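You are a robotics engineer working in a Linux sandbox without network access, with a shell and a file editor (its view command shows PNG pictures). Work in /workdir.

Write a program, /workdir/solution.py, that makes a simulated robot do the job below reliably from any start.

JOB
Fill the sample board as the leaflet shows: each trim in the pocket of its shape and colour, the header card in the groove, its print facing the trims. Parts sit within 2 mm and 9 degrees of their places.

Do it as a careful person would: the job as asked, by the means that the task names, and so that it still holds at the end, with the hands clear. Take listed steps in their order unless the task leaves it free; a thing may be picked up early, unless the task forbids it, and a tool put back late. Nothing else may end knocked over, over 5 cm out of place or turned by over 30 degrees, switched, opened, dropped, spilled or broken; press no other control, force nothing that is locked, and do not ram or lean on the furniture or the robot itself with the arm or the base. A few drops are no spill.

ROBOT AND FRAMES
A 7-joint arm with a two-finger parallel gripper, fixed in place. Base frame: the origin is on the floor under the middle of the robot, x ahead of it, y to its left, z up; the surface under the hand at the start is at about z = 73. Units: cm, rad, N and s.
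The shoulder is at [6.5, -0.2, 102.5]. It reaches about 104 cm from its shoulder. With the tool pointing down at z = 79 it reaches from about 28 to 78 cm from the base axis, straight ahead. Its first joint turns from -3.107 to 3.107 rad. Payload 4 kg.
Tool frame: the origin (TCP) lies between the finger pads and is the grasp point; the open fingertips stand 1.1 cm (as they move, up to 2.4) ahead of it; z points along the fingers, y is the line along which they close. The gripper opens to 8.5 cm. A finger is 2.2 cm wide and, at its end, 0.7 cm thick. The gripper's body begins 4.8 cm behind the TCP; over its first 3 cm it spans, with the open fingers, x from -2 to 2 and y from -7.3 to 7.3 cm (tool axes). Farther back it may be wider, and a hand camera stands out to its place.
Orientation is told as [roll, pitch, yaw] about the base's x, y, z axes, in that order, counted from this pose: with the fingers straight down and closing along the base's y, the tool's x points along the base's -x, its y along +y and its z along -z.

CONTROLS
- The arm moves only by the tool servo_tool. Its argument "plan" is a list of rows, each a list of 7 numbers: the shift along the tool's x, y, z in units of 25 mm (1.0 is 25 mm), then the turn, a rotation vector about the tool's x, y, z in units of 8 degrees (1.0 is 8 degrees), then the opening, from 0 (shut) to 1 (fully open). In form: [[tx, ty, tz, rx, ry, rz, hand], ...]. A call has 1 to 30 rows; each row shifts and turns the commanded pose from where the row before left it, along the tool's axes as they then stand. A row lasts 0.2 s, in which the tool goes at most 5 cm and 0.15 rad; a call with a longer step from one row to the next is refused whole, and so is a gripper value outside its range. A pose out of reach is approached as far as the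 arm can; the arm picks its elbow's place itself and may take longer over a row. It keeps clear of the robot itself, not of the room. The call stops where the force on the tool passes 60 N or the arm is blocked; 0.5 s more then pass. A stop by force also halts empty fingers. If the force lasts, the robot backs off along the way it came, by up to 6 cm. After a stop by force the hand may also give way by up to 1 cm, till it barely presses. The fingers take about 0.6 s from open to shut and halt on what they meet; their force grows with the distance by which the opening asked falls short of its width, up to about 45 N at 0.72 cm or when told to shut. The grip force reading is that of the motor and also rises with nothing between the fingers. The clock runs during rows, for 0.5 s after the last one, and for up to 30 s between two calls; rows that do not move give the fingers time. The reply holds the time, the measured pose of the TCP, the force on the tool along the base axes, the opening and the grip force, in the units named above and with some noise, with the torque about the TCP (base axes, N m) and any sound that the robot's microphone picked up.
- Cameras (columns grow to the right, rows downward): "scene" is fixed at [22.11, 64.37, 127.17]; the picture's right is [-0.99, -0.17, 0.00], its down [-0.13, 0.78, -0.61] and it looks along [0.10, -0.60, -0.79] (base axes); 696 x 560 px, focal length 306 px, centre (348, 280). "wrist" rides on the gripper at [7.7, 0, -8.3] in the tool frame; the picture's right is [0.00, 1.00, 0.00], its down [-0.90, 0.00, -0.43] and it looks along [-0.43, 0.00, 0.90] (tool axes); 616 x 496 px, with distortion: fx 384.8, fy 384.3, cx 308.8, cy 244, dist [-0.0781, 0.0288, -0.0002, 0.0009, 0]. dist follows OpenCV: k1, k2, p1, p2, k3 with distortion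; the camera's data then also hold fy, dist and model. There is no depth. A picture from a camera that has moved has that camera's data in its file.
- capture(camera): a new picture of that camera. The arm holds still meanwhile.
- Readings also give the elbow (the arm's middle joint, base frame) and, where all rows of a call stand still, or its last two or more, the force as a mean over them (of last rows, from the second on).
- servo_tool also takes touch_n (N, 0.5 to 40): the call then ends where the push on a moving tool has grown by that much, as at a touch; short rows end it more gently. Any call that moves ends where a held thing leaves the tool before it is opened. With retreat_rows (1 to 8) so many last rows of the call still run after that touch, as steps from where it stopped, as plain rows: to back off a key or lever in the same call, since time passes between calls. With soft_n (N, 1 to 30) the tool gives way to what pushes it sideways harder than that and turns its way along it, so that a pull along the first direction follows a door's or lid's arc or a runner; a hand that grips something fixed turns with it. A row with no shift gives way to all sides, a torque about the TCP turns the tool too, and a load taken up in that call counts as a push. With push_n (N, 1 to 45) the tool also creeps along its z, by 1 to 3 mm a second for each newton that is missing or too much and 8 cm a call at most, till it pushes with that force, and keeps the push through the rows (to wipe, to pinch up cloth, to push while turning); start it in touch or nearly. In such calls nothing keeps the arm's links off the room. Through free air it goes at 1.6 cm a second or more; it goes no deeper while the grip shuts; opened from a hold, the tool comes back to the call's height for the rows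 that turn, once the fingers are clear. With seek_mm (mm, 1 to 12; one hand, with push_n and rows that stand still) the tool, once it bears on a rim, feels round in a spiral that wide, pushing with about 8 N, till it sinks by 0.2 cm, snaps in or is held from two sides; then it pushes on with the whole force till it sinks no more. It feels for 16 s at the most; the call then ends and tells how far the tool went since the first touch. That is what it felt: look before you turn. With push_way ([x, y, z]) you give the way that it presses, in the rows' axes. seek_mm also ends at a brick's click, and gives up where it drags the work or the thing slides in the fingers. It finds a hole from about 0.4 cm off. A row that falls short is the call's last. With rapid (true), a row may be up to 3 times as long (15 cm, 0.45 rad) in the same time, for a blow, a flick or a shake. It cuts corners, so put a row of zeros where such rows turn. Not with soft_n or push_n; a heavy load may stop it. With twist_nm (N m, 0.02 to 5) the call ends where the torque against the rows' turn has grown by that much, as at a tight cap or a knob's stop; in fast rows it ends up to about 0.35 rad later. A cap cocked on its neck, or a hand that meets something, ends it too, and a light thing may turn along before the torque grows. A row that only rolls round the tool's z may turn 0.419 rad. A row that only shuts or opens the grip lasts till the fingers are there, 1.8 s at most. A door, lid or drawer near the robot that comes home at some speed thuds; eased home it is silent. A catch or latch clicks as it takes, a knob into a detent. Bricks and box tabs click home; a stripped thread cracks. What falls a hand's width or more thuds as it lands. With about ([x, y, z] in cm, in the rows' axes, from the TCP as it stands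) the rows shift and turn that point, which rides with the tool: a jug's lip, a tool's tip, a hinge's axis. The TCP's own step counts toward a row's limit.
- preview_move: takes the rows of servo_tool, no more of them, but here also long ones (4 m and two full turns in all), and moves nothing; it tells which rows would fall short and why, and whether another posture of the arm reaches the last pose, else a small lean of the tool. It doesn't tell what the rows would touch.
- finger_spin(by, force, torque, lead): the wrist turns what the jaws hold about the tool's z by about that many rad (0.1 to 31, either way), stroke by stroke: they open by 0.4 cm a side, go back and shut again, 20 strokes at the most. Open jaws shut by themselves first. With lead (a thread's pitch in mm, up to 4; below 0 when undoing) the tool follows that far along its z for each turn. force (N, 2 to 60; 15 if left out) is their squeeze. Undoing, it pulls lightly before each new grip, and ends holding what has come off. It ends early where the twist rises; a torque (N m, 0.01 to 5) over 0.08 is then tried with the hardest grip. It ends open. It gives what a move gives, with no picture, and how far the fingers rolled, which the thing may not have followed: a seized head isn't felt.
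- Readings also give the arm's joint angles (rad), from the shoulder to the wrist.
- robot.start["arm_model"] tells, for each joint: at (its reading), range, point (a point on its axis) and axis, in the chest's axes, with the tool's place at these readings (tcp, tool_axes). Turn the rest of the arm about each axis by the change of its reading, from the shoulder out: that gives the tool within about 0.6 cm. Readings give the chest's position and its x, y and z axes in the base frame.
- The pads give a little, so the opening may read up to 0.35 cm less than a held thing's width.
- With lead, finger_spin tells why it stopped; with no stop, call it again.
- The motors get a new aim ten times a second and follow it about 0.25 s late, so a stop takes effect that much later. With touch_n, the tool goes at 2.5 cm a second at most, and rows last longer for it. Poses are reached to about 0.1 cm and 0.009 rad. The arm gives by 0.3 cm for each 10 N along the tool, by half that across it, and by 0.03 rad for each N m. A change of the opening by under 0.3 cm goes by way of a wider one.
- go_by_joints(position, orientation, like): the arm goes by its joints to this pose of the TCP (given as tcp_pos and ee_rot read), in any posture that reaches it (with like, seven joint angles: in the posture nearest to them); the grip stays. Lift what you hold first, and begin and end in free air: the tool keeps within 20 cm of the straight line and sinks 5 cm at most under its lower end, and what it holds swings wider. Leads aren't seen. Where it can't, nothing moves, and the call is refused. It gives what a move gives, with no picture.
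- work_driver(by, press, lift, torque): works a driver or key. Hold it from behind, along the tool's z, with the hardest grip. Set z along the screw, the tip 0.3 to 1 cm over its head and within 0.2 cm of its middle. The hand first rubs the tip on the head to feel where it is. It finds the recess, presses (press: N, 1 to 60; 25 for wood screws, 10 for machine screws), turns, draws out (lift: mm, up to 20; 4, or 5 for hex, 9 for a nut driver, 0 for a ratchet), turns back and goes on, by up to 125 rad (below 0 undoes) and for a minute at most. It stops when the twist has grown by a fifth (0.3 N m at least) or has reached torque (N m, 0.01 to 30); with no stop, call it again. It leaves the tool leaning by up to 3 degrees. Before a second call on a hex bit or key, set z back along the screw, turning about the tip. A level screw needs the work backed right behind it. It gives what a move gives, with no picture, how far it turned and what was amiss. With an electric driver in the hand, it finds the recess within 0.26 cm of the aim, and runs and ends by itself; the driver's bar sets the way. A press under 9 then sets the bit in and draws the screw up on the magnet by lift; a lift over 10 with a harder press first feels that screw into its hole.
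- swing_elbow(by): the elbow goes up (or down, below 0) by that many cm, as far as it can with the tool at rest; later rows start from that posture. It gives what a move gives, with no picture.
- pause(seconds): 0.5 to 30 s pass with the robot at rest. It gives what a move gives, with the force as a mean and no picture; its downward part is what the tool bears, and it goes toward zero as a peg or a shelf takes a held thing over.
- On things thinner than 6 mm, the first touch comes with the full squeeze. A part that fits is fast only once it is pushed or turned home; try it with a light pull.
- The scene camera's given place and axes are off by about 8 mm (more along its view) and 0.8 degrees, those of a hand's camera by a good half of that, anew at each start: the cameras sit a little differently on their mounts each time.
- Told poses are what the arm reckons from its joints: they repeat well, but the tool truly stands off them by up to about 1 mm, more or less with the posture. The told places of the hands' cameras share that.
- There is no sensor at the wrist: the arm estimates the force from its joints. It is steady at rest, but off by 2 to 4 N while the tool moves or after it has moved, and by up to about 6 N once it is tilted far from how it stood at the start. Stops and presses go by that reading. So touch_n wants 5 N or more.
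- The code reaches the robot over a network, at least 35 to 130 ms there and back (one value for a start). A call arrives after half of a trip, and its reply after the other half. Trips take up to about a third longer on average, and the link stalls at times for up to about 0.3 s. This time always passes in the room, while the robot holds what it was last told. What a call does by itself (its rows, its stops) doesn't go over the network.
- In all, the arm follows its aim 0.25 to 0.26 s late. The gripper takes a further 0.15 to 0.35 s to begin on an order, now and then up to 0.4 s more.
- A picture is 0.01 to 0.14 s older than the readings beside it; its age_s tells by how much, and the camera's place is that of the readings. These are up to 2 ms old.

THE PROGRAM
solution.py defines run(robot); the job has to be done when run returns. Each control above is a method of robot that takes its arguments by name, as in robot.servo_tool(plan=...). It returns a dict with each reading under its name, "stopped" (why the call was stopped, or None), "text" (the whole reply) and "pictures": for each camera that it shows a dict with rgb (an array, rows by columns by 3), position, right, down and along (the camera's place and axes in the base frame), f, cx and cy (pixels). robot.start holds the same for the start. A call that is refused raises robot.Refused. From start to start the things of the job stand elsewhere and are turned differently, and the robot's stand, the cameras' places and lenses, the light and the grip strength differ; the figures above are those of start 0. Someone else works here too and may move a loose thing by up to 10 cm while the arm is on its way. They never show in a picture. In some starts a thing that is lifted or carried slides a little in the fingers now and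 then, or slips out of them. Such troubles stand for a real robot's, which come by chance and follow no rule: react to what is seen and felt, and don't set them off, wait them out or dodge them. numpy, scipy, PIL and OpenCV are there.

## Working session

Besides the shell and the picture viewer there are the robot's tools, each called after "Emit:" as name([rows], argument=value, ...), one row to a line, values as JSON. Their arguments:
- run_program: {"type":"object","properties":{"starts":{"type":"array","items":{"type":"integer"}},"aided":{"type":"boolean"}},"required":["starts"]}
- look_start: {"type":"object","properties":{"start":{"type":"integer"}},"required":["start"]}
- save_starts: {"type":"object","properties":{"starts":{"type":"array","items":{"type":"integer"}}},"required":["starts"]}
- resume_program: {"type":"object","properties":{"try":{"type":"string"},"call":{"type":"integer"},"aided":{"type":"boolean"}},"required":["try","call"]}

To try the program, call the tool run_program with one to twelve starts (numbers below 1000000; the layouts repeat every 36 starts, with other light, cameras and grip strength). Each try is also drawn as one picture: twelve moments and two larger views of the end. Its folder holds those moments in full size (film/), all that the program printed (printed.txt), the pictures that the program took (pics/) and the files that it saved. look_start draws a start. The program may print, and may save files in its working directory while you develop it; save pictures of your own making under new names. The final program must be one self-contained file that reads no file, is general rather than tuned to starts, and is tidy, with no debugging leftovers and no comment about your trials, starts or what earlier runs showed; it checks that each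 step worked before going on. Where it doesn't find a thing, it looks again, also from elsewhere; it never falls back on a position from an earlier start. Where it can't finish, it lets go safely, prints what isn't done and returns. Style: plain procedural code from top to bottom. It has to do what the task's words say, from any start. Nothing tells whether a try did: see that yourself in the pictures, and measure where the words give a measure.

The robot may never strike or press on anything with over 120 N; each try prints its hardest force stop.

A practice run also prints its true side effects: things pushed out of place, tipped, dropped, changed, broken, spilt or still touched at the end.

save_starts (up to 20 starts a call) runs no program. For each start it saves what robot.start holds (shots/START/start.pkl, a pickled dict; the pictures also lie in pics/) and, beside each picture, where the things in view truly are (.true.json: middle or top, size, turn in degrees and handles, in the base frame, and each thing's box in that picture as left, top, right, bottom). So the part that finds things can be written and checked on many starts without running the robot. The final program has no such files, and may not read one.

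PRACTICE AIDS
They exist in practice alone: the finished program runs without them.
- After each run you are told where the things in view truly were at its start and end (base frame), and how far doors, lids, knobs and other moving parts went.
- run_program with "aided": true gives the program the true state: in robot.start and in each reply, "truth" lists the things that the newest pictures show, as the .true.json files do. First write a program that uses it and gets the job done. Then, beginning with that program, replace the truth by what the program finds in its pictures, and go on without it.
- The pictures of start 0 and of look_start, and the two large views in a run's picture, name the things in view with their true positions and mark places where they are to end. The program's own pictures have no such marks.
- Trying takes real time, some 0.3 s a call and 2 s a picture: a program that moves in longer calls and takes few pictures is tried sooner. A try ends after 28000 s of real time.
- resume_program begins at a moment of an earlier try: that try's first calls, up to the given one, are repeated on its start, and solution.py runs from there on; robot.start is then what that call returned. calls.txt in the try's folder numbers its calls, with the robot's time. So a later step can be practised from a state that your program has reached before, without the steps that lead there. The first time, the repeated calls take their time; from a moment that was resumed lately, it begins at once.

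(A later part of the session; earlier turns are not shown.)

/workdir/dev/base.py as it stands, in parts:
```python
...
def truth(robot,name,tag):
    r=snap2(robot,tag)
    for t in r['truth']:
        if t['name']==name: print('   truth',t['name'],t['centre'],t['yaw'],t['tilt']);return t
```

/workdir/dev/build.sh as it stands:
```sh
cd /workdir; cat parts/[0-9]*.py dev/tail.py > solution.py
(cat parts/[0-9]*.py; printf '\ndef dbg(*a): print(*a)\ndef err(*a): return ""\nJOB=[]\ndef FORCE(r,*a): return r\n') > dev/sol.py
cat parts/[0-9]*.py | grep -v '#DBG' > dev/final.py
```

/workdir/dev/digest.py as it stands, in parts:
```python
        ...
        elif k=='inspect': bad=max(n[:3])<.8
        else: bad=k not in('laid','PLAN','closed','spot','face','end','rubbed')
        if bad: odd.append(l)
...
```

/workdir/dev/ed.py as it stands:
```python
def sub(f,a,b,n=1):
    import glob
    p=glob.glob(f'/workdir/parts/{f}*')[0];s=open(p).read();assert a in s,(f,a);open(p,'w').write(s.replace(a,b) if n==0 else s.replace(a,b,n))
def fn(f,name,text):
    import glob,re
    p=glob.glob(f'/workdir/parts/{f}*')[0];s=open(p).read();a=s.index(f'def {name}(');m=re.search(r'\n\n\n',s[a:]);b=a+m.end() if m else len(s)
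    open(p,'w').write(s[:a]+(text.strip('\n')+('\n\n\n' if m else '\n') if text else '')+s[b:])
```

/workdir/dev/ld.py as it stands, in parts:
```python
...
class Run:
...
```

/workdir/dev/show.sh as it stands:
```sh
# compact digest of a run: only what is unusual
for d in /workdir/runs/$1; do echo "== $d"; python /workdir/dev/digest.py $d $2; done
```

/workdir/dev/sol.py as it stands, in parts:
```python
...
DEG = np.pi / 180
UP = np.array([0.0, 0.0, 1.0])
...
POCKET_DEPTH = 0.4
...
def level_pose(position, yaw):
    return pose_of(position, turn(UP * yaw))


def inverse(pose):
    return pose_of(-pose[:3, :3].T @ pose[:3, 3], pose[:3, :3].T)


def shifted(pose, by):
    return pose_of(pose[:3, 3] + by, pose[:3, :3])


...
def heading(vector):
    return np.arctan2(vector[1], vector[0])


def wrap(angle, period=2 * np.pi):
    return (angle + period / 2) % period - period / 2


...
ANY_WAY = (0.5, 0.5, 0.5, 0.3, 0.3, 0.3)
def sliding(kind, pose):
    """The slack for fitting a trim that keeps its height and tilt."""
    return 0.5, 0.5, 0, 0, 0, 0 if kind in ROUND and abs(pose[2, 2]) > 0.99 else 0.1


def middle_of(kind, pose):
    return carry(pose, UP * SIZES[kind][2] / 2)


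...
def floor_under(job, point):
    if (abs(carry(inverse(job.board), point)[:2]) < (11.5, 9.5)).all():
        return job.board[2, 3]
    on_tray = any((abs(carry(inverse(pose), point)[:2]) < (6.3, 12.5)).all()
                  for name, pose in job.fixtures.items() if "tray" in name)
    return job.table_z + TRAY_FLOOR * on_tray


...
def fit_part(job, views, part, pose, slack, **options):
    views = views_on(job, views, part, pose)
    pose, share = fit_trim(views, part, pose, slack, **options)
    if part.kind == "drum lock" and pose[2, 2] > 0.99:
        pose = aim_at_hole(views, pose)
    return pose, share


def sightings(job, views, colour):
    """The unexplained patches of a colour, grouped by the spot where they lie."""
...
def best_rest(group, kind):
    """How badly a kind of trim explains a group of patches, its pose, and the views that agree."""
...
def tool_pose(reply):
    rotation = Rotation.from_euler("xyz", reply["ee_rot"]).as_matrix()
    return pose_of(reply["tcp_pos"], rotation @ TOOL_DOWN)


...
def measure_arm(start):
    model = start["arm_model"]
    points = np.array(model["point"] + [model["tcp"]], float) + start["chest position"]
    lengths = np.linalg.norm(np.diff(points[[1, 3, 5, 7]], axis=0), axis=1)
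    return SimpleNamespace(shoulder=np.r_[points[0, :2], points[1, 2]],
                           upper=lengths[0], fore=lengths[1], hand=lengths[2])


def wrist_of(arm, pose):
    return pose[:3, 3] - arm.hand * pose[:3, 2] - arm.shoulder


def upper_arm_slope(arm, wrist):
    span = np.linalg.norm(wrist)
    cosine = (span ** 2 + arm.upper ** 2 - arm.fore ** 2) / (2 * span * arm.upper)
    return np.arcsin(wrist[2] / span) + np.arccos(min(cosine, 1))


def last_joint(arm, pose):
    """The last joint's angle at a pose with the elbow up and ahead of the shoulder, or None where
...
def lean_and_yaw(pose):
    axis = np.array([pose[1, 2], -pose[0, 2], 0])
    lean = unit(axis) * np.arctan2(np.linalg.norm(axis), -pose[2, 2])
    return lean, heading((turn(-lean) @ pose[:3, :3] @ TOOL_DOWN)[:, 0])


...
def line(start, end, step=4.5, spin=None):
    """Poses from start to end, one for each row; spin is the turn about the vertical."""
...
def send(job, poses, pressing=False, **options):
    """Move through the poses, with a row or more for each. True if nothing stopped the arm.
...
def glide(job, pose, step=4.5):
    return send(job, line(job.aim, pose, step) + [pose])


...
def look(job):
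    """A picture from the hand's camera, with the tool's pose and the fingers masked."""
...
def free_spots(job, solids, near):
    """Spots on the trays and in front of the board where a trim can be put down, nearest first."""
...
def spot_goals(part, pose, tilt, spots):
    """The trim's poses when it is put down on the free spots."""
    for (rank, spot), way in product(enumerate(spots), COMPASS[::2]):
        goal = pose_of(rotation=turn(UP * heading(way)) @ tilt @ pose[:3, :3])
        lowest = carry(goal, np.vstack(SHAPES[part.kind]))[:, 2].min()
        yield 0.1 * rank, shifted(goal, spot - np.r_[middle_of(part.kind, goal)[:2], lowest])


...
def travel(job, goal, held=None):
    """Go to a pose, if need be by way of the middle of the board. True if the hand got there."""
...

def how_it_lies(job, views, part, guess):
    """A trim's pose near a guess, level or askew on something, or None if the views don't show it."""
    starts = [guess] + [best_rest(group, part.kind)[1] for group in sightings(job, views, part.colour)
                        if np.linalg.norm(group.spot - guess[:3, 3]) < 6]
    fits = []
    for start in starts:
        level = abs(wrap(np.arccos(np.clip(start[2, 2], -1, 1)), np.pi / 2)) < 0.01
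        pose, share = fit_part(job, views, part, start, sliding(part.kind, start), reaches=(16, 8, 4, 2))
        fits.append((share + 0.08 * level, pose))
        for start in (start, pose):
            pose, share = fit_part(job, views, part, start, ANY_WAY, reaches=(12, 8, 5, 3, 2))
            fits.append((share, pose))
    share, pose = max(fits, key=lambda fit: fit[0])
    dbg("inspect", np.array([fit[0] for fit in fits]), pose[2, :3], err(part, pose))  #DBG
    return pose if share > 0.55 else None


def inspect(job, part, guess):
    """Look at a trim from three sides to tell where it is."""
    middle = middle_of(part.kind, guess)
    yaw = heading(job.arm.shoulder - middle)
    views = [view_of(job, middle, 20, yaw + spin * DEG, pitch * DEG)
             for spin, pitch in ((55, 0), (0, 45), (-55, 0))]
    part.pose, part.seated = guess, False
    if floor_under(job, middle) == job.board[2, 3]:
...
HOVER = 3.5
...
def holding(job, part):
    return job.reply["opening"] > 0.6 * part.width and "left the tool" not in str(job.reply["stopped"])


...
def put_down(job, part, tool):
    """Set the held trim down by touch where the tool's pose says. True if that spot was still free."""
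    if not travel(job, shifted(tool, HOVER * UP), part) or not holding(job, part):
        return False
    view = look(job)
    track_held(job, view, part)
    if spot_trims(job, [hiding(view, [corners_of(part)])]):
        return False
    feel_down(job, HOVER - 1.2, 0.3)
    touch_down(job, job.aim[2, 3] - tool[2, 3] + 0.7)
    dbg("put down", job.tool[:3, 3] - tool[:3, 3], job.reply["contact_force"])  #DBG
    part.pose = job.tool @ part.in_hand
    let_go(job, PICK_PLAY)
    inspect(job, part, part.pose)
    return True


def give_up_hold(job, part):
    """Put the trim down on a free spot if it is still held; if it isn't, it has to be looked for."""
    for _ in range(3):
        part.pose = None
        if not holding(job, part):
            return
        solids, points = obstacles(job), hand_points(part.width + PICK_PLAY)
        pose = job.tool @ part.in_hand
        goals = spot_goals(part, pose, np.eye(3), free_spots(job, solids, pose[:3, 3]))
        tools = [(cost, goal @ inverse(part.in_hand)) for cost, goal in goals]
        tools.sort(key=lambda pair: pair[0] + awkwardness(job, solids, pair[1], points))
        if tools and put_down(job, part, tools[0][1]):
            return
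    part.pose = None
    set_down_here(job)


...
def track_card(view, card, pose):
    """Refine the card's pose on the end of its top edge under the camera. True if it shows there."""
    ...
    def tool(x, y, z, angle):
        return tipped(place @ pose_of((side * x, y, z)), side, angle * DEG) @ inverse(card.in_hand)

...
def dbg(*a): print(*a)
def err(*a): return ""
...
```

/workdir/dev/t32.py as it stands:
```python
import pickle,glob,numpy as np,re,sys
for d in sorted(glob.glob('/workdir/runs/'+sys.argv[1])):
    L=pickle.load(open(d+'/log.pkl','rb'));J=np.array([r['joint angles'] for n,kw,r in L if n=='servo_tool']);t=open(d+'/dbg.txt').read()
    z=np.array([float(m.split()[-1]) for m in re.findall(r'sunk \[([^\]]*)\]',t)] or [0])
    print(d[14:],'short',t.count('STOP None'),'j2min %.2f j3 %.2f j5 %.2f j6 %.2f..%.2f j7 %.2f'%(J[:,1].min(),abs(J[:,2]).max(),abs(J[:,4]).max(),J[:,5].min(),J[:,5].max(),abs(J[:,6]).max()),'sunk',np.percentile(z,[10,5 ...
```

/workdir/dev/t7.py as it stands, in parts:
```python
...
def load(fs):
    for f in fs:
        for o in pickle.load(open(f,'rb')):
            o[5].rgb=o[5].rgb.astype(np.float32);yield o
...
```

View /workdir/v/a.png

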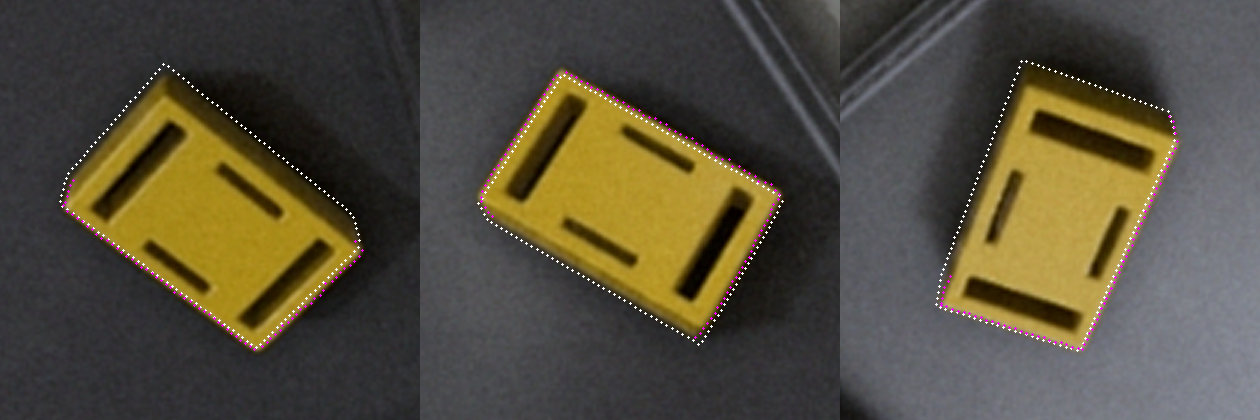

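```bash
cd /workdir/dev; cat > e.py <<'E'
from ed import *
fn('70','how_it_lies','''
def how_it_lies(job, views, part, guess):
    """A trim's pose near a guess, level or askew on something, or None if the views don't show it.

    Only a pocket's rim is low enough to tilt it slightly; elsewhere nearly level means level.
    """
    starts = [guess] + [best_rest(group, part.kind)[1] for group in sightings(job, views, part.colour)
                        if np.linalg.norm(group.spot - guess[:3, 3]) < 6]
    fits = []
    for start in starts:
        level = abs(wrap(np.arccos(np.clip(start[2, 2], -1, 1)), np.pi / 2)) < 0.01
        pose, share = fit_part(job, views, part, start, sliding(part.kind, start), reaches=(16, 8, 4, 2))
        fits.append((share + 0.08 * level, pose))
        for start in (start, pose):
            pose, share = fit_part(job, views, part, start, ANY_WAY, reaches=(12, 8, 5, 3, 2))
            fits.append((share, pose))
    share, pose = max(fits, key=lambda fit: fit[0])
    floor_z = floor_under(job, pose[:3, 3])
    if pose[2, 2] > 0.99 and floor_z < job.board[2, 3] and abs(pose[2, 3] - floor_z) < 0.35:
        pose = level_pose((*pose[:2, 3], floor_z), heading(pose[:, 0]))
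        pose = fit_part(job, views, part, pose, sliding(part.kind, pose), reaches=(4, 2))[0]
    dbg("inspect", np.array([fit[0] for fit in fits]), pose[2, :3], err(part, pose))  #DBG
    return pose if share > 0.55 else None
''')
sub('80','''    dbg("put down", job.tool[:3, 3] - tool[:3, 3], job.reply["contact_force"])  #DBG
''','''    dbg("put down", job.tool[:3, 3] - tool[:3, 3], job.reply["contact_force"])  #DBG
    if job.tool[2, 3] - tool[2, 3] > 1.4 and holding(job, part):
        glide(job, shifted(job.aim, HOVER * UP), 1.0)
        return False
''')
sub('80','''        goals = spot_goals(part, pose, np.eye(3), free_spots(job, solids, pose[:3, 3]))
        tools = [(cost, goal @ inverse(part.in_hand)) for cost, goal in goals]
''','''        spots = [spot for spot in free_spots(job, solids, pose[:3, 3])
                 if np.linalg.norm(spot[:2] - pose[:2, 3]) > 3]
        goals = spot_goals(part, pose, np.eye(3), spots)
        tools = [(cost, goal @ inverse(part.in_hand)) for cost, goal in goals]
''')
E
python e.py; sh build.sh; cat > t35.py <<'E'
from ld import *
R=Run('021_start23')
for ps in ((77,78,79),(82,83,84),(88,89,90)):
    vs=[R(p)[1] for p in ps];job=R(ps[0])[0];part=job.P['yellow buckle'];g=part.pose;part.pose=None
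    pose=how_it_lies(job,vs,part,g);t=vs[-1].truth['yellow buckle'];print(middle_of('buckle',pose)-t['centre'],heading(pose[:,0])/DEG,t['yaw'])
E
python t35.py
```

```text
inspect [0.68 0.87 0.87 0.68 0.87 0.86] [0. 0. 1.] 
[-0.01 -0.    0.03] -16.28339984266558 164.0
inspect [0.06 0.05 0.45 0.75 0.9  0.89] [0. 0. 1.] 
[ 0.05 -0.06  0.03] 162.46463849959184 163.0
inspect [0.95 0.97 0.97 0.79 0.96 0.97] [0. 0. 1.] 
[ 0.05 -0.03  0.03] 162.00993082150768 162.0
```

```bash
cd /workdir/dev; awk 'length>110{print FILENAME":"FNR": "length}' final.py; python - <<'E'
import ast,re,collections
s=open('final.py').read();t=ast.parse(s)
names=[]
for n in t.body:
    if isinstance(n,ast.FunctionDef): names.append(n.name)
    elif isinstance(n,ast.Assign): names+=[x.id for x in n.targets]
c=collections.Counter(n.id for n in ast.walk(t) if isinstance(n,ast.Name) and isinstance(n.ctx,ast.Load))
print([n for n in names if not c[n]])
for f in ast.walk(t):
    if isinstance(f,ast.FunctionDef):
        loads={n.id for n in ast.walk(f) if isinstance(n,ast.Name) and isinstance(n.ctx,ast.Load)}
        st={n.id for n in ast.walk(f) if isinstance(n,ast.Name) and isinstance(n.ctx,ast.Store)}|{a.arg for a in f.args.args}
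        u=st-loads-{'_'}
        if u: print(f.name,u)
E
wc final.py; grep -n -E '.{111,}' final.py
```

```text
final.py:727: 111
final.py:1062: 114
final.py:1463: 112
final.py:1635: 113
['run']
 1748 10575 80231 final.py
727:        pose, share = fit_part(job, [view], part, place, sliding(part.kind, place), lowest=POCKET_DEPTH - 0.07)
1062:        if abs(skew) > min(np.arctan(0.9 * length / grip.width), (46 - 15 * (length > 3) - 15 * abs(side)) * DEG):
1463:    send(job, line(job.aim, shifted(tool, (min(height - depth, 0) - 0.1) * UP), 0.08), pressing=True, touch_n=5)
1635:    if not (cost < np.inf and travel(job, shifted(tool, HOVER * UP)) and track_card(look(job), card, card.pose)):
```

```bash
cd /workdir/dev; cat > e.py <<'E'
from ed import *
sub('40','''        pose, share = fit_part(job, [view], part, place, sliding(part.kind, place), lowest=POCKET_DEPTH - 0.07)
''','''        pose, share = fit_part(job, [view], part, place, sliding(part.kind, place),
                               lowest=POCKET_DEPTH - 0.07)
''')
sub('60','''        if abs(skew) > min(np.arctan(0.9 * length / grip.width), (46 - 15 * (length > 3) - 15 * abs(side)) * DEG):
            continue
''','''        limit = (46 - 15 * (length > 3) - 15 * abs(side)) * DEG
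        if abs(skew) > min(np.arctan(0.9 * length / grip.width), limit):
            continue
''')
sub('80','''    send(job, line(job.aim, shifted(tool, (min(height - depth, 0) - 0.1) * UP), 0.08), pressing=True, touch_n=5)
''','''    bottom = shifted(tool, (min(height - depth, 0) - 0.1) * UP)
    send(job, line(job.aim, bottom, 0.08), pressing=True, touch_n=5)
''')
sub('85','''    if not (cost < np.inf and travel(job, shifted(tool, HOVER * UP)) and track_card(look(job), card, card.pose)):
        return False
''','''    if not (cost < np.inf and travel(job, shifted(tool, HOVER * UP))
            and track_card(look(job), card, card.pose)):
        return False
''')
E
python e.py; sh build.sh
```

```text
(no output)
```

Emit:
run_program(starts=[39,47,48,49,51,53], aided=true)

```text
start 39: the program ran to its end; ended at 638 s after 337 calls; force stops 0; side effects: none; picture: runs/022_start39/film.png
truly, at the start (base frame, cm): red buckle middle [32.0, -11.8, 73.6], turned -78.0 degrees; yellow buckle middle [30.0, 4.7, 73.6], turned 7.0 degrees; green buckle middle [37.5, 29.3, 73.6], turned -100.0 degrees; blue buckle middle [47.6, -30.2, 74.0], turned 152.0 degrees; red bell end middle [65.7, -28.8, 74.0], turned 54.0 degrees; yellow bell end middle [44.4, 18.4, 74.4], turned -23.0 degrees; green bell end middle [66.2, 22.8, 74.0], turned -177.0 degrees; blue bell end middle [33.5, -31.3, 74.0], turned 51.0 degrees; red twin lock middle [28.1, 13.8, 74.3], turned -2.0 degrees; yellow twin lock middle [65.4, 26.6, 74.3], turned 31.0 degrees; green twin lock middle [52.6, 25.2, 74.3], turned 177.0 degrees; blue twin lock middle [29.4, -26.2, 74.3], turned -179.0 degrees; red drum lock middle [40.9, -22.3, 74.8], turned 76.0 degrees; yellow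 drum lock middle [31.3, 20.0, 74.4], turned -72.0 degrees; green drum lock middle [29.8, -5.2, 74.4], turned -148.0 degrees; blue drum lock middle [38.1, -27.2, 74.8], turned 64.0 degrees
truly, at the end (base frame, cm): red buckle middle [41.3, 4.1, 75.0], turned -90.0 degrees; yellow buckle middle [41.2, -1.3, 75.0], turned 90.0 degrees; green buckle middle [41.3, -6.8, 75.0], turned -90.0 degrees; blue buckle middle [41.2, -12.1, 75.0], turned 90.0 degrees; red bell end middle [45.3, 4.1, 75.4], turned 129.0 degrees; yellow bell end middle [45.3, -1.3, 75.4], turned -23.0 degrees; green bell end middle [45.2, -6.7, 75.4], turned -176.0 degrees; blue bell end middle [45.2, -12.1, 75.4], turned 50.0 degrees; red twin lock middle [48.7, 4.1, 75.7], turned -91.0 degrees; yellow twin lock middle [48.7, -1.3, 75.7], turned -91.0 degrees; green twin lock middle [48.8, -6.7, 75.7], turned -90.0 degrees; blue twin lock middle [48.7, -12.2, 75.7], turned -90.0 degrees; red drum lock middle [52.1, 4.1, 75.8], turned 88.0 degrees; yellow drum lock middle [52.2, -1.3, 75.8], turned -90.0 degrees; green drum lock middle [52.2, -6.7, 75.8], turned -91.0 degrees; blue drum lock middle [52.2, -12.1, 75.8], turned 90.0 degrees
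real 415 cpu 26

start 47: the program ran to its end; ended at 650 s after 367 calls; force stops 0; side effects: none; picture: runs/022_start47/film.png
truly, at the start (base frame, cm): red buckle middle [30.9, -16.4, 73.6], turned -10.0 degrees; yellow buckle middle [65.6, 16.6, 73.6], turned 73.0 degrees; green buckle middle [48.5, 11.3, 74.0], turned -31.0 degrees; blue buckle middle [64.0, -21.5, 73.6], turned -2.0 degrees; red bell end middle [70.5, -32.7, 74.0], turned -75.0 degrees; yellow bell end middle [49.0, 20.0, 74.0], turned -12.0 degrees; green bell end middle [66.1, -7.8, 74.0], turned -126.0 degrees; blue bell end middle [64.3, -28.4, 74.0], turned 105.0 degrees; red twin lock middle [33.6, 4.0, 74.3], turned 40.0 degrees; yellow twin lock middle [31.2, 19.4, 74.3], turned 176.0 degrees; green twin lock middle [63.9, 2.0, 74.3], turned 92.0 degrees; blue twin lock middle [50.0, -39.7, 74.3], turned -178.0 degrees; red drum lock middle [35.6, -38.8, 74.4], turned -162.0 degrees; yellow drum lock middle [33.7, -3.8, 74.4], turned 82.0 degrees; green drum lock middle [57.9, -31.6, 74.8], turned 100.0 degrees; blue drum lock middle [38.6, -27.7, 74.8], turned -129.0 degrees
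truly, at the end (base frame, cm): red buckle middle [41.1, -0.9, 75.0], turned -90.0 degrees; yellow buckle middle [41.1, -6.3, 75.0], turned 90.0 degrees; green buckle middle [41.2, -11.7, 75.0], turned -90.0 degrees; blue buckle middle [41.2, -17.1, 75.0], turned 90.0 degrees; red bell end middle [45.2, -1.0, 75.4], turned 143.0 degrees; yellow bell end middle [45.2, -6.3, 75.4], turned 63.0 degrees; green bell end middle [45.2, -11.8, 75.4], turned -126.0 degrees; blue bell end middle [45.3, -17.1, 75.4], turned 134.0 degrees; red twin lock middle [48.7, -0.9, 75.7], turned 90.0 degrees; yellow twin lock middle [48.7, -6.3, 75.7], turned 90.0 degrees; green twin lock middle [48.7, -11.7, 75.7], turned 90.0 degrees; blue twin lock middle [48.7, -17.1, 75.7], turned -90.0 degrees; red drum lock middle [52.2, -0.9, 75.8], turned -92.0 degrees; yellow drum lock middle [52.2, -6.3, 75.8], turned 90.0 degrees; green drum lock middle [52.2, -11.6, 75.8], turned 88.0 degrees; blue drum lock middle [52.2, -17.1, 75.8], turned -88.0 degrees
real 436 cpu 25

start 48: the program ran to its end; ended at 607 s after 342 calls; force stops 0; side effects: none; picture: runs/022_start48/film.png
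truly, at the start (base frame, cm): red buckle middle [72.7, -5.5, 73.6], turned -167.0 degrees; yellow buckle middle [69.2, 44.5, 73.6], turned 121.0 degrees; green buckle middle [72.9, 51.4, 73.6], turned 84.0 degrees; blue buckle middle [61.7, 2.5, 74.0], turned 3.0 degrees; red bell end middle [69.6, 7.5, 74.0], turned -89.0 degrees; yellow bell end middle [65.6, 39.5, 74.0], turned -138.0 degrees; green bell end middle [51.4, 43.8, 74.4], turned -35.0 degrees; blue bell end middle [36.1, 2.2, 74.0], turned -130.0 degrees; red twin lock middle [69.8, 39.3, 74.3], turned -32.0 degrees; yellow twin lock middle [37.8, 35.0, 74.3], turned 146.0 degrees; green twin lock middle [36.1, 52.3, 74.3], turned 174.0 degrees; blue twin lock middle [43.7, 4.1, 74.7], turned 128.0 degrees; red drum lock middle [48.0, 0.7, 74.8], turned 113.0 degrees; yellow drum lock middle [37.4, 45.7, 74.4], turned -2.0 degrees; green drum lock middle [35.1, 16.0, 74.4], turned 128.0 degrees; blue drum lock middle [70.7, 0.4, 74.4], turned 9.0 degrees
truly, at the end (base frame, cm): red buckle middle [46.2, 34.1, 75.0], turned -90.0 degrees; yellow buckle middle [46.2, 28.7, 75.0], turned 90.0 degrees; green buckle middle [46.2, 23.3, 75.0], turned 91.0 degrees; blue buckle middle [46.2, 17.9, 75.0], turned 91.0 degrees; red bell end middle [50.2, 34.1, 75.4], turned -133.0 degrees; yellow bell end middle [50.2, 28.7, 75.4], turned 147.0 degrees; green bell end middle [50.2, 23.3, 75.4], turned -94.0 degrees; blue bell end middle [50.2, 17.9, 75.4], turned -130.0 degrees; red twin lock middle [53.7, 34.1, 75.7], turned -89.0 degrees; yellow twin lock middle [53.7, 28.7, 75.7], turned 90.0 degrees; green twin lock middle [53.7, 23.3, 75.7], turned 90.0 degrees; blue twin lock middle [53.7, 17.9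, 75.7], turned 90.0 degrees; red drum lock middle [57.2, 34.1, 75.8], turned 89.0 degrees; yellow drum lock middle [57.3, 28.7, 75.8], turned -91.0 degrees; green drum lock middle [57.3, 23.2, 75.8], turned 91.0 degrees; blue drum lock middle [57.2, 17.9, 75.8], turned -90.0 degrees
real 420 cpu 27

start 49: the program ran to its end; ended at 520 s after 298 calls; force stops 0; side effects: none; picture: runs/022_start49/film.png
truly, at the start (base frame, cm): red buckle middle [80.1, 34.1, 73.6], turned 153.0 degrees; yellow buckle middle [41.8, 77.9, 73.6], turned 50.0 degrees; green buckle middle [30.0, 35.8, 73.6], turned -9.0 degrees; blue buckle middle [69.1, 34.4, 74.0], turned 73.0 degrees; yellow bell end middle [13.8, 48.2, 74.0], turned -53.0 degrees; green bell end middle [24.3, 59.2, 74.0], turned -28.0 degrees; blue bell end middle [58.1, 55.8, 74.0], turned -133.0 degrees; red twin lock middle [26.8, 52.7, 74.7], turned -167.0 degrees; yellow twin lock middle [35.9, 53.3, 74.7], turned -83.0 degrees; green twin lock middle [36.8, 68.9, 74.3], turned -179.0 degrees; blue twin lock middle [61.7, 14.3, 74.3], turned 75.0 degrees; red drum lock middle [71.7, 29.5, 74.8], turned -19.0 degrees; yellow drum lock middle [48.3, 19.2, 74.4], turned 144.0 degrees; green drum lock middle [58.5, 19.7, 74.8], turned -32.0 degrees; blue drum lock middle [66.3, 21.1, 74.4], turned 135.0 degrees; header card middle [57.6, 50.1, 76.5], turned -47.0 degrees
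truly, at the end (base frame, cm): red buckle middle [36.9, 42.7, 75.0], turned 135.0 degrees; yellow buckle middle [40.7, 38.8, 75.0], turned 135.0 degrees; green buckle middle [44.5, 35.0, 75.0], turned -45.0 degrees; blue buckle middle [48.3, 31.2, 75.0], turned 135.0 degrees; red bell end middle [39.6, 45.5, 75.4], turned -161.0 degrees; yellow bell end middle [43.5, 41.7, 75.4], turned -52.0 degrees; green bell end middle [47.3, 37.8, 75.4], turned -88.0 degrees; blue bell end middle [51.2, 34.0, 75.4], turned -132.0 degrees; red twin lock middle [42.2, 48.0, 75.7], turned 135.0 degrees; yellow twin lock middle [46.0, 44.1, 75.7], turned -45.0 degrees; green twin lock middle [49.8, 40.4, 75.7], turned 135.0 degrees; blue twin lock middle [53.6, 36.6, 75.7], turned 135.0 degrees; red drum lock middle [44.6, 50.4, 75.8], turned -43.0 degrees; yellow drum lock middle [48.4, 46.6, 75.8], turned 135.0 degrees; green drum lock middle [52.2, 42.8, 75.8], turned -45.0 degrees; blue drum lock middle [56.1, 38.9, 75.8], turned 137.0 degrees
real 360 cpu 20

start 51: the program ran to its end; ended at 676 s after 384 calls; force stops 0; side effects: none; picture: runs/022_start51/film.png
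truly, at the start (base frame, cm): red buckle middle [24.6, 37.1, 73.6], turned -114.0 degrees; yellow buckle middle [62.3, 62.2, 73.6], turned 149.0 degrees; green buckle middle [25.6, 58.9, 73.6], turned -136.0 degrees; blue buckle middle [45.9, 5.9, 73.6], turned -6.0 degrees; red bell end middle [23.4, 28.0, 74.0], turned -150.0 degrees; yellow bell end middle [25.6, 48.2, 74.0], turned -40.0 degrees; green bell end middle [43.3, 60.8, 74.4], turned 6.0 degrees; blue bell end middle [35.9, 13.2, 74.4], turned -106.0 degrees; red twin lock middle [26.3, 66.6, 74.3], turned 47.0 degrees; yellow twin lock middle [60.8, 52.4, 74.3], turned 63.0 degrees; green twin lock middle [24.8, 44.1, 74.3], turned 129.0 degrees; blue twin lock middle [55.2, 13.4, 74.7], turned -75.0 degrees; red drum lock middle [59.7, 25.6, 74.4], turned -77.0 degrees; yellow drum lock middle [56.9, 69.2, 74.4], turned -58.0 degrees; green drum lock middle [53.9, 7.1, 74.4], turned 72.0 degrees; blue drum lock middle [67.5, 9.3, 74.4], turned 86.0 degrees
truly, at the end (base frame, cm): red buckle middle [36.2, 44.1, 75.0], turned -90.0 degrees; yellow buckle middle [36.2, 38.7, 75.0], turned 90.0 degrees; green buckle middle [36.2, 33.2, 75.0], turned -89.0 degrees; blue buckle middle [36.2, 27.9, 75.0], turned -90.0 degrees; red bell end middle [40.3, 44.1, 75.4], turned -165.0 degrees; yellow bell end middle [40.3, 38.7, 75.4], turned -55.0 degrees; green bell end middle [40.3, 33.3, 75.4], turned -68.0 degrees; blue bell end middle [40.2, 27.9, 75.4], turned -106.0 degrees; red twin lock middle [43.8, 44.1, 75.7], turned -89.0 degrees; yellow twin lock middle [43.7, 38.7, 75.7], turned 91.0 degrees; green twin lock middle [43.7, 33.3, 75.7], turned 90.0 degrees; blue twin lock middle [43.8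, 27.8, 75.7], turned -90.0 degrees; red drum lock middle [47.2, 44.1, 75.8], turned -93.0 degrees; yellow drum lock middle [47.2, 38.7, 75.8], turned -90.0 degrees; green drum lock middle [47.2, 33.3, 75.8], turned 92.0 degrees; blue drum lock middle [47.2, 27.9, 75.8], turned -86.0 degrees
real 463 cpu 33

start 53: the program ran to its end; ended at 518 s after 301 calls; force stops 0; side effects: none; picture: runs/022_start53/film.png
truly, at the start (base frame, cm): red buckle middle [70.1, 15.2, 73.6], turned 99.0 degrees; yellow buckle middle [30.5, 60.5, 73.6], turned 62.0 degrees; green buckle middle [33.2, 75.5, 73.6], turned 11.0 degrees; blue buckle middle [31.0, 32.8, 73.6], turned -139.0 degrees; yellow bell end middle [35.0, 43.1, 74.0], turned 140.0 degrees; green bell end middle [61.5, 51.8, 74.0], turned -52.0 degrees; blue bell end middle [31.3, 15.8, 74.0], turned 177.0 degrees; red twin lock middle [32.2, 50.7, 74.3], turned -79.0 degrees; yellow twin lock middle [27.8, 66.2, 74.3], turned 156.0 degrees; green twin lock middle [60.9, 60.4, 74.7], turned 158.0 degrees; blue twin lock middle [49.9, 10.7, 74.3], turned 165.0 degrees; red drum lock middle [28.3, 25.6, 74.4], turned 150.0 degrees; green drum lock middle [54.3, 19.3, 74.8], turned 44.0 degrees; blue drum lock middle [64.1, 25.5, 74.4], turned -139.0 degrees; header card middle [63.2, 37.9, 76.5], turned -100.0 degrees; sample board middle [47.3, 41.0, 74.2], turned -90.0 degrees
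truly, at the end (base frame, cm): red buckle middle [41.2, 49.0, 75.0], turned 90.0 degrees; yellow buckle middle [41.2, 43.7, 75.0], turned 90.0 degrees; green buckle middle [41.2, 38.3, 75.0], turned -90.0 degrees; blue buckle middle [41.2, 32.8, 75.0], turned -90.0 degrees; red bell end middle [45.3, 49.1, 75.4], turned 146.0 degrees; yellow bell end middle [45.2, 43.7, 75.4], turned 140.0 degrees; green bell end middle [45.2, 38.3, 75.4], turned -112.0 degrees; blue bell end middle [45.2, 32.9, 75.4], turned 177.0 degrees; red twin lock middle [48.7, 49.1, 75.7], turned -90.0 degrees; yellow twin lock middle [48.8, 43.7, 75.7], turned 89.0 degrees; green twin lock middle [48.7, 38.3, 75.7], turned 90.0 degrees; blue twin lock middle [48.7, 32.9, 75.7], turned 90.0 degrees; red drum lock middle [52.3, 49.1, 75.8], turned 90.0 degrees; yellow drum lock middle [52.2, 43.7, 75.8], turned 93.0 degrees; green drum lock middle [52.3, 38.3, 75.8], turned 89.0 degrees; blue drum lock middle [52.3, 32.9, 75.8], turned 92.0 degrees
truly, parts that move: brown mailer right inner wall turns from 90 (shut) to 0 (open) degrees: 0 at the start, 0 to 0 on the way, 0 at the end; brown mailer right wall top turns from 90 (shut) to 0 (open) degrees: 0 at the start, 0 to 0 on the way, 0 at the end
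real 349 cpu 21
```

```bash
cd /workdir/dev; sed -i "s/'end','rubbed')/'end','rubbed','elbow')/" digest.py; sh show.sh '022*'; python t32.py '022*'
```

```text
== /workdir/runs/022_start39
c42 p15 PLAN red drum lock 81.200 [18.305 -6.301 -1.4] 1.000 (True 1.679 1.800 0.000)
    c50 p18 held 0.586 -0.113 0.844 err [0.07 0.09 -0.02] tilt 0
c84 p27 PLAN blue drum lock 154.100 [23.245 -8.875 -1.397] 1.000 (True 1.755 1.800 0.000)
    (cut short)
c298 p87 holder card 0.813 [0.005 0.013 -0.003] 
    c310 p89 board None
    c315 p90 slotted [-0.083 -0.02 0.336] [-2.382 -3.313 10.8]
    c319 p91 on rail 0.143 [-0.8, 1.5, 3.9] -0.500
    c319 p91 top edge None
    c331 p93 groove card [0.825 0.429 0.436] [-0.079 -0.053 -0.004] [1.092 0.076 0.]
clean blocks 17 last c337 p95 board ([-0.095  0.014 -0.003] 0
== /workdir/runs/022_start47
c46 p15 PLAN red drum lock 84.700 [29.841 -11.457 -1.8] 1.000 (True 1.157 1.800 0.000)
    (cut short)
c50 p16 PLAN red drum lock 95.100 [29.797 -11.444 -1.8] 1.000 (True 1.144 1.800 0.000)
    c58 p19 held 0.436 0.000 0.839 err [0.05 0.03 0.05] tilt 0
c174 p48 PLAN red bell end 283.700 [23.59 23.393 -1.826] 1.000 (True 7.872 1.500 60.000)
    c183 p50 STOP None 1.570 0.099 [2.9, 2.1, -3.4] 1.320 [3.061, -1.26, 2.094, 1.806, 1.365, 1.995, -3.067]
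    c185 p50 STOP None 1.578 0.134 [1.6, 1.4, -0.3] 1.320 [3.061, -1.311, 2.086, 1.78, 1.367, 1.991, -3.056]
    c186 p50 STOP None 13.678 0.510 [1.4, 0.8, -1.5] 1.320 [3.06, -1.319, 2.061, 1.794, 1.379, 2.005, -3.067]
    c188 p50 STOP None 6.506 0.319 [0.0, 1.9, -0.8] 1.320 [3.061, -1.323, 1.707, 2.159, 1.459, 2.039, -2.798]
    c189 p50 STOP None 5.490 0.482 [0.8, 0.6, -1.7] 1.320 [3.061, -1.339, 1.698, 2.129, 1.449, 2.049, -2.812]
    c191 p50 STOP None 2.665 0.136 [1.0, 1.7, -1.0] 1.320 [3.058, -1.389, 1.679, 1.822, 1.312, 2.046, -2.906]
    c192 p50 STOP None 5.870 0.217 [1.8, 1.7, -1.5] 1.320 [3.063, -1.408, 1.735, 1.395, 1.353, 2.053, -2.773]
    c194 p50 STOP None 2.244 0.139 [1.9, 1.9, -1.5] 1.320 [3.061, -1.41, 1.756, 1.122, 1.358, 2.049, -2.58]
c244 p62 PLAN green bell end 433.200 [-1.351 18.912 -1.811] 1.000 (True 2.384 1.500 10.000)
    c251 p64 see 0.543 [0.007 -0.001] 0.000 err [0.03 0.04 0.01] tilt 0
c340 p87 holder card 0.887 [0.02 0.11 -0.004] 
    c360 p91 groove card [0.814 0.471 0.586] [0.015 -0.038 -0.006] [0.816 -0.014 -0.]
clean blocks 15 last c367 p93 board ([-0.038  0.025 -0.036] 0
== /workdir/runs/022_start48
c40 p15 PLAN red drum lock 73.500 [25.225 -4.237 -1.4] 1.000 (True 1.812 1.800 0.000)
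    (cut short)
c224 p68 PLAN yellow buckle 375.400 [-18.43 17.051 -1.808] 1.000 (False 7.843 4.400 20.000)
    c232 p71 held 0.386 0.501 0.950 err [-0.32 -0.05 -0.13] tilt 2
c314 p93 holder card 0.962 [0.027 0.008 -0.004] err [0.04 0.05 0.] tilt 0
    c332 p97 groove card [0.887 0.421 0.386] [-0.048 -0.019 -0.003] [0.416 -0.094 0.]
clean blocks 18 last c342 p99 board ([-0.042 -0.026 -0.018] 0
== /workdir/runs/022_start49
c270 p80 holder card 0.938 [0.052 0.107 -0.01] err [-0.03 0.03 0.01] tilt 0
    c288 p84 groove card [0.916 0.426 0.433] [-0.055 0.008 -0.011] [-0.092 -0.013 -0.]
clean blocks 17 last c298 p86 seat? green drum lock 0.912 [-0
== /workdir/runs/022_start51
c38 p15 PLAN red drum lock 69.900 [10.431 17.422 -1.8] 1.000 (True 1.522 1.800 5.000)
    c40 p16 see 0.000 [0. 0.] 53.000 err [-1.22 -5.81 -0.08] tilt 0
c95 p30 PLAN green drum lock 181.400 [28.984 11.608 -1.799] 1.000 (True 2.536 1.800 -10.000)
    (cut short)
c99 p31 PLAN green drum lock 189.200 [28.954 11.535 -1.799] 1.000 (True 2.760 1.800 0.000)
    (cut short)
c115 p36 PLAN blue drum lock 213.700 [26.665 25.2 -1.816] 1.000 (True 1.343 1.800 0.000)
    (cut short)
c117 p37 PLAN blue drum lock 219.800 [26.672 25.139 -1.816] 1.000 (True 1.511 1.800 0.000)
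    (cut short)
c264 p78 PLAN yellow buckle 446.900 [-26.075 20.16 -1.815] 1.000 (False 7.720 4.400 25.000)
    c272 p81 held 0.396 0.513 0.985 err [-0.11 -0.21 -0.18] tilt 2
c356 p103 holder card 0.973 [0.077 -0.006 -0.006] 
    c365 p105 board None
    c374 p107 groove card [0.974 0.421 0.481] [-0.037 0.041 -0.004] [-0.812 -0.083 0.]
clean blocks 19 last c384 p109 seat? yellow drum lock 0.935 [
== /workdir/runs/022_start53
c80 p27 PLAN blue drum lock 138.700 [15.424 16.916 -1.81] 1.000 (True 3.106 1.800 -10.000)
    (cut short)
c82 p28 PLAN blue drum lock 143.400 [15.388 16.913 -1.81] 1.000 (True 2.159 1.800 0.000)
    c93 p31 held 0.852 0.083 0.836 err [-0.04 0.01 0.01] tilt 0
c273 p81 holder card 0.946 [0.101 0.048 -0.011] err [-0.05 -0.05 0.05] tilt 0
    c291 p85 groove card [0.765 0.421 0.599] [0.045 -0.023 -0.003] [0.515 0.033 -0.]
clean blocks 16 last c301 p87 board ([ 0.027 -0.062 -0.002] 0
022_start39 short 0 j2min 0.15 j3 0.89 j5 1.03 j6 0.16..1.28 j7 2.52 sunk [-0.03  0.01  0.04] rubs 0
022_start47 short 8 j2min -1.72 j3 2.93 j5 1.52 j6 0.28..2.05 j7 3.07 sunk [-0.03 -0.    0.02] rubs 0
022_start48 short 0 j2min 0.20 j3 1.48 j5 1.00 j6 0.23..1.49 j7 2.29 sunk [-0.04 -0.01  0.  ] rubs 0
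022_start49 short 0 j2min 0.16 j3 0.90 j5 0.69 j6 0.41..1.44 j7 2.61 sunk [-0.01  0.01  0.03] rubs 0
022_start51 short 0 j2min 0.12 j3 1.48 j5 1.21 j6 0.12..1.50 j7 2.57 sunk [-0.04 -0.01  0.03] rubs 0
022_start53 short 0 j2min 0.15 j3 0.87 j5 0.78 j6 0.24..1.76 j7 2.46 sunk [-0.01  0.    0.04] rubs 0
```

View /workdir/runs/022_start51/film.png

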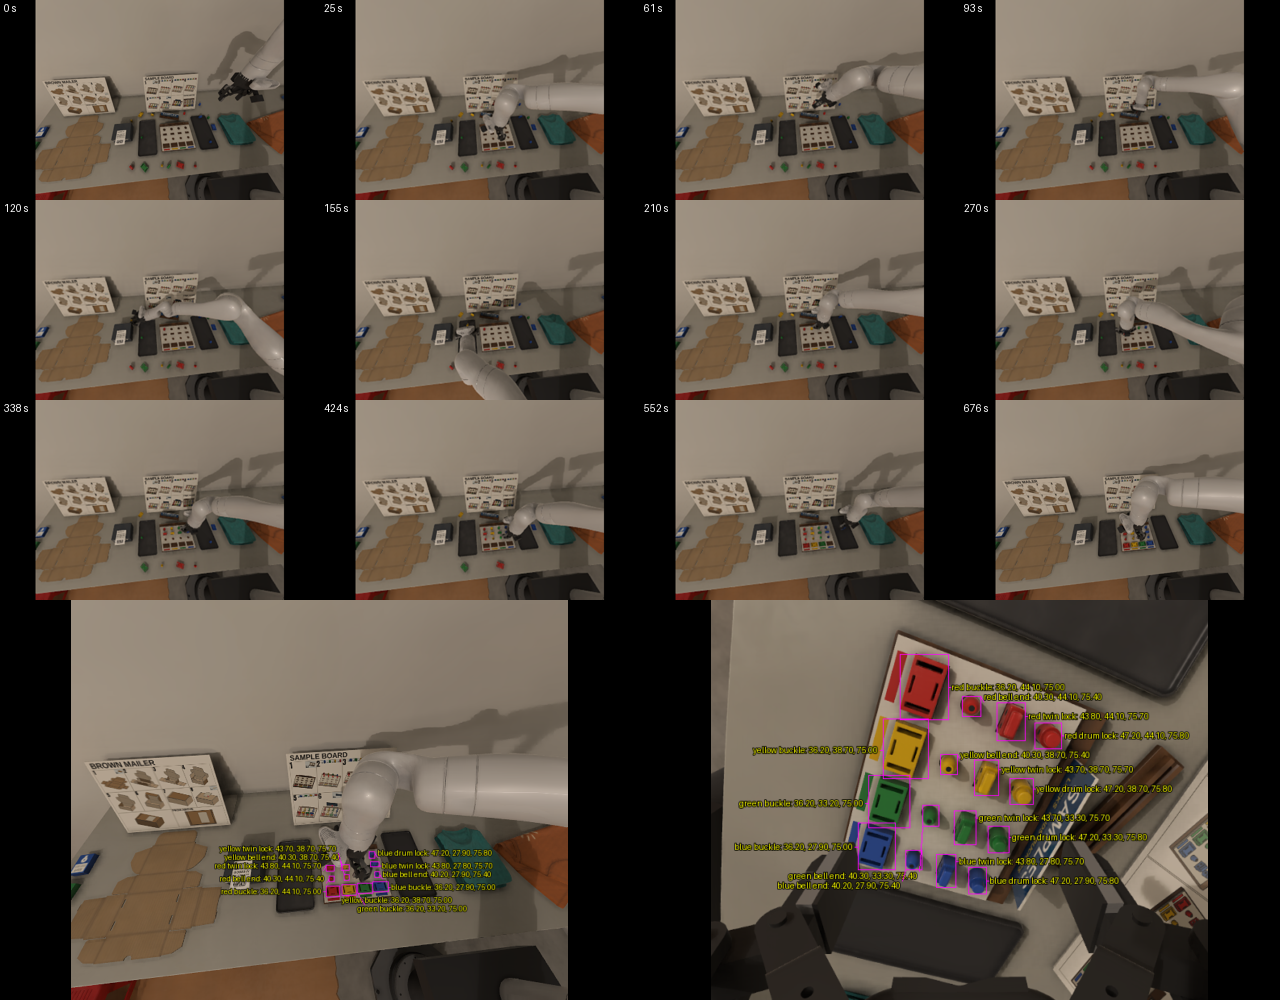

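```bash
cd /workdir/dev; cat > t36.py <<'E'
import pickle,sys,glob,numpy as np
from sol import *
np.set_printoptions(suppress=True,precision=2,linewidth=200)
L=pickle.load(open('/workdir/runs/'+sys.argv[1]+'/log.pkl','rb'));arm=measure_arm(L[0][2])
print(arm)
for i in range(int(sys.argv[2]),int(sys.argv[3])):
    n,kw,r=L[i]
    if n=='capture': print(i,n);continue
    t=tool_pose(r);l,y=lean_and_yaw(t);w=wrist_of(arm,t)
    print(i,n[:5],len(kw.get('plan',[])),t[:3,3],(l[:2]/DEG).round(),round(y/DEG),'span %.0f slope %.0f'%(np.linalg.norm(w),upper_arm_slope(arm,w)/DEG),np.array(r['joint angles']),np.array(r['elbow']).round(),last_joint(arm,t) and round(last_joint(arm,t),2))
print(L[0][2]['arm_model']['range'])
E
python t36.py 022_start47 168 215
```

```text
namespace(shoulder=array([  6.01,   0.01, 102.5 ]), upper=np.float64(42.08581827646932), fore=np.float64(31.449721779373505), hand=np.float64(30.950014539576554))
168 capture
169 servo 2 [ 48.68 -17.13  79.12] [-0. -0.] 180 span 47 slope 51 [ 2.18 -0.87  2.28  1.82  0.87  0.87 -0.33] [ 26. -25. 130.] 0.38
170 servo 6 [ 48.73 -17.13  78.26] [-0. -0.] 180 span 46 slope 50 [ 2.19 -0.89  2.29  1.82  0.88  0.86 -0.34] [ 26. -26. 129.] 0.38
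171 servo 11 [ 48.75 -17.07  77.51] [-0. -0.] 180 span 46 slope 49 [ 2.2  -0.9   2.3   1.83  0.9   0.84 -0.36] [ 26. -26. 129.] 0.38
172 servo 3 [ 48.73 -17.05  77.53] [0. 0.] 180 span 47 slope 49 [ 2.19 -0.91  2.3   1.82  0.89  0.85 -0.35] [ 26. -26. 129.] 0.38
173 servo 6 [ 48.74 -17.12  80.97] [0. 0.] 180 span 47 slope 52 [ 2.17 -0.85  2.25  1.8   0.82  0.92 -0.29] [ 25. -25. 131.] 0.38
174 capture
175 servo 16 [ 69.44 -33.8   79.56] [ 43. -42.] -135 span 69 slope 10 [ 1.96 -1.72  1.52  0.7   0.65  1.26  1.48] [ 23. -38.  97.] 2.04
176 swing 0 [ 69.46 -33.76  79.6 ] [ 43. -42.] -135 span 69 slope 10 [ 2.17 -1.4   2.9   0.69 -0.82  1.34  2.01] [ 31. -33. 110.] 2.04
177 servo 1 [ 69.44 -33.77  79.57] [ 43. -42.] -135 span 69 slope 10 [ 2.17 -1.4   2.9   0.69 -0.82  1.34  2.01] [ 31. -33. 110.] 2.04
178 capture
179 servo 2 [ 69.45 -33.77  79.58] [ 43. -42.] -135 span 69 slope 10 [ 2.17 -1.4   2.9   0.69 -0.82  1.34  2.01] [ 31. -33. 110.] 2.04
180 servo 9 [ 69.39 -33.84  76.08] [ 43. -42.] -135 span 70 slope 6 [ 2.1  -1.5   2.63  0.66 -0.55  1.26  1.96] [ 29. -35. 106.] 2.07
181 capture
182 servo 3 [ 69.39 -33.83  76.09] [ 43. -42.] -135 span 70 slope 7 [ 2.1  -1.5   2.63  0.66 -0.55  1.26  1.96] [ 29. -35. 106.] 2.07
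183 servo 30 [46.2  -0.6  82.61] [-57.  -2.] 95 span 47 slope 37 [ 3.06 -1.26  2.09  1.81  1.36  2.   -3.07] [ 46.  -2. 116.] -2.69
184 servo 18 [47.25 -9.03 90.82] [0. 0.] 167 span 46 slope 66 [ 2.11 -1.2   1.37  1.83  1.16  1.66 -1.07] [ 27. -33. 118.] -0.0
185 servo 20 [45.61 -0.05 80.47] [-55.   1.] 95 span 48 slope 35 [ 3.06 -1.31  2.09  1.78  1.37  1.99 -3.06] [ 47.  -2. 114.] -2.66
186 servo 12 [45.56  0.35 80.51] [-55.  -0.] 96 span 47 slope 36 [ 3.06 -1.32  2.06  1.79  1.38  2.   -3.07] [ 47.  -2. 114.] -2.66
187 servo 18 [47.34 -9.01 90.92] [-0.  0.] 168 span 47 slope 66 [ 2.11 -1.18  1.39  1.82  1.14  1.64 -1.05] [ 27. -32. 119.] -0.0
188 servo 16 [42.38  7.48 82.95] [-36. -20.] 137 span 37 slope 52 [ 3.06 -1.32  1.71  2.16  1.46  2.04 -2.8 ] [ 47.  -2. 113.] -2.38
189 servo 11 [42.33  7.68 82.73] [-36. -18.] 134 span 38 slope 52 [ 3.06 -1.34  1.7   2.13  1.45  2.05 -2.81] [ 47.  -2. 113.] -2.36
190 servo 12 [47.22 -9.   90.84] [ 1. -0.] 167 span 46 slope 66 [ 2.17 -1.37  1.18  1.83  1.26  1.88 -1.16] [ 30. -33. 112.] 0.01
191 servo 16 [42.28 10.35 81.69] [-36.   1.] 113 span 47 slope 46 [ 3.06 -1.39  1.68  1.82  1.31  2.05 -2.91] [ 47.  -2. 111.] -2.22
192 servo 11 [50.24 11.22 81.1 ] [-33.  11.] 95 span 57 slope 36 [ 3.06 -1.41  1.74  1.4   1.35  2.05 -2.77] [ 47.  -2. 110.] -2.19
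193 servo 16 [47.24 -9.05 90.77] [ 0. -0.] 168 span 46 slope 66 [ 2.13 -1.27  1.29  1.83  1.2   1.74 -1.11] [ 28. -33. 116.] 0.0
194 servo 19 [55.2  10.24 81.45] [-28.  17.] 90 span 63 slope 31 [ 3.06 -1.41  1.76  1.12  1.36  2.05 -2.58] [ 47.  -2. 110.] -2.08
195 servo 30 [55.15 10.33 77.08] [-28.  17.] 90 span 63 slope 27 [ 3.06 -1.47  1.79  1.13  1.39  1.99 -2.59] [ 48.  -2. 107.] -2.1
196 servo 21 [55.17 10.34 77.08] [-28.  17.] 90 span 63 slope 27 [ 3.06 -1.47  1.79  1.13  1.39  1.99 -2.59] [ 48.  -2. 107.] -2.1
197 servo 3 [55.13 10.31 77.07] [-28.  17.] 90 span 63 slope 27 [ 3.06 -1.47  1.79  1.13  1.38  1.99 -2.6 ] [ 48.  -2. 107.] -2.1
198 servo 6 [55.09 10.28 80.61] [-28.  17.] 90 span 63 slope 30 [ 3.06 -1.42  1.77  1.13  1.35  2.03 -2.59] [ 47.  -2. 110.] -2.08
199 servo 22 [51.94  9.55 92.25] [  5. -25.] -169 span 38 slope 74 [ 2.44 -1.19  1.28  2.11  1.52  1.48 -1.28] [ 36. -24. 119.] -0.01
200 swing 0 [51.91  9.62 92.2 ] [  5. -24.] -168 span 38 slope 73 [ 2.77 -0.34  2.51  2.1   0.54  0.38 -0.46] [ 19.  -3. 142.] 0.01
201 servo 1 [51.9   9.61 92.19] [  5. -24.] -168 span 38 slope 73 [ 2.77 -0.34  2.51  2.1   0.54  0.38 -0.46] [ 19.  -3. 142.] 0.01
202 capture
203 servo 14 [54.39 11.57 84.18] [0. 0.] -113 span 51 slope 52 [ 2.83 -0.83  2.27  1.64  0.72  1.03  0.38] [ 36.  -8. 131.] 0.94
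204 swing 0 [54.4  11.55 84.2 ] [ 0. -0.] -112 span 51 slope 52 [ 2.99 -0.73  2.59  1.63  0.46  0.92  0.61] [ 34.  -2. 134.] 0.95
205 servo 1 [54.38 11.54 84.16] [0. 0.] -112 span 51 slope 52 [ 2.99 -0.73  2.59  1.63  0.46  0.92  0.61] [ 34.  -3. 134.] 0.95
206 capture
207 servo 12 [52.21  4.82 81.95] [ 43. -13.] -107 span 43 slope 45 [ 2.05 -1.16  2.03  1.95  0.38  0.51  1.3 ] [ 25. -34. 120.] 2.58
208 swing 0 [52.2   4.83 81.97] [ 43. -13.] -107 span 43 slope 45 [ 2.53 -0.8   2.9   1.94 -0.93  0.79  2.49] [ 32. -16. 132.] 2.58
209 servo 1 [52.19  4.83 81.96] [ 43. -13.] -107 span 43 slope 45 [ 2.53 -0.8   2.9   1.94 -0.93  0.79  2.49] [ 32. -16. 132.] 2.58
210 capture
211 servo 23 [54.72 10.17 84.16] [-0. -0.] 137 span 51 slope 52 [ 3.06 -0.69  2.76  1.64  0.32  0.87 -1.17] [ 33.  -0. 135.] -0.95
212 capture
213 servo 12 [54.08 10.78 80.01] [ 0. -0.] 180 span 50 slope 49 [ 2.85 -0.87  2.37  1.69  0.74  0.9  -0.79] [ 37.  -8. 130.] -0.21
214 swing 0 [54.07 10.83 80.01] [0. 0.] -180 span 50 slope 48 [ 3.03 -0.77  2.68  1.68  0.44  0.79 -0.55] [ 35.  -2. 133.] -0.22
[[-3.05433, 3.05433], [-2.19911, 2.19911], [-3.05433, 3.05433], [0.03491, 2.53073], [-3.05433, 3.05433], [-2.04204, 2.04204], [-3.05433, 3.05433]]
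```

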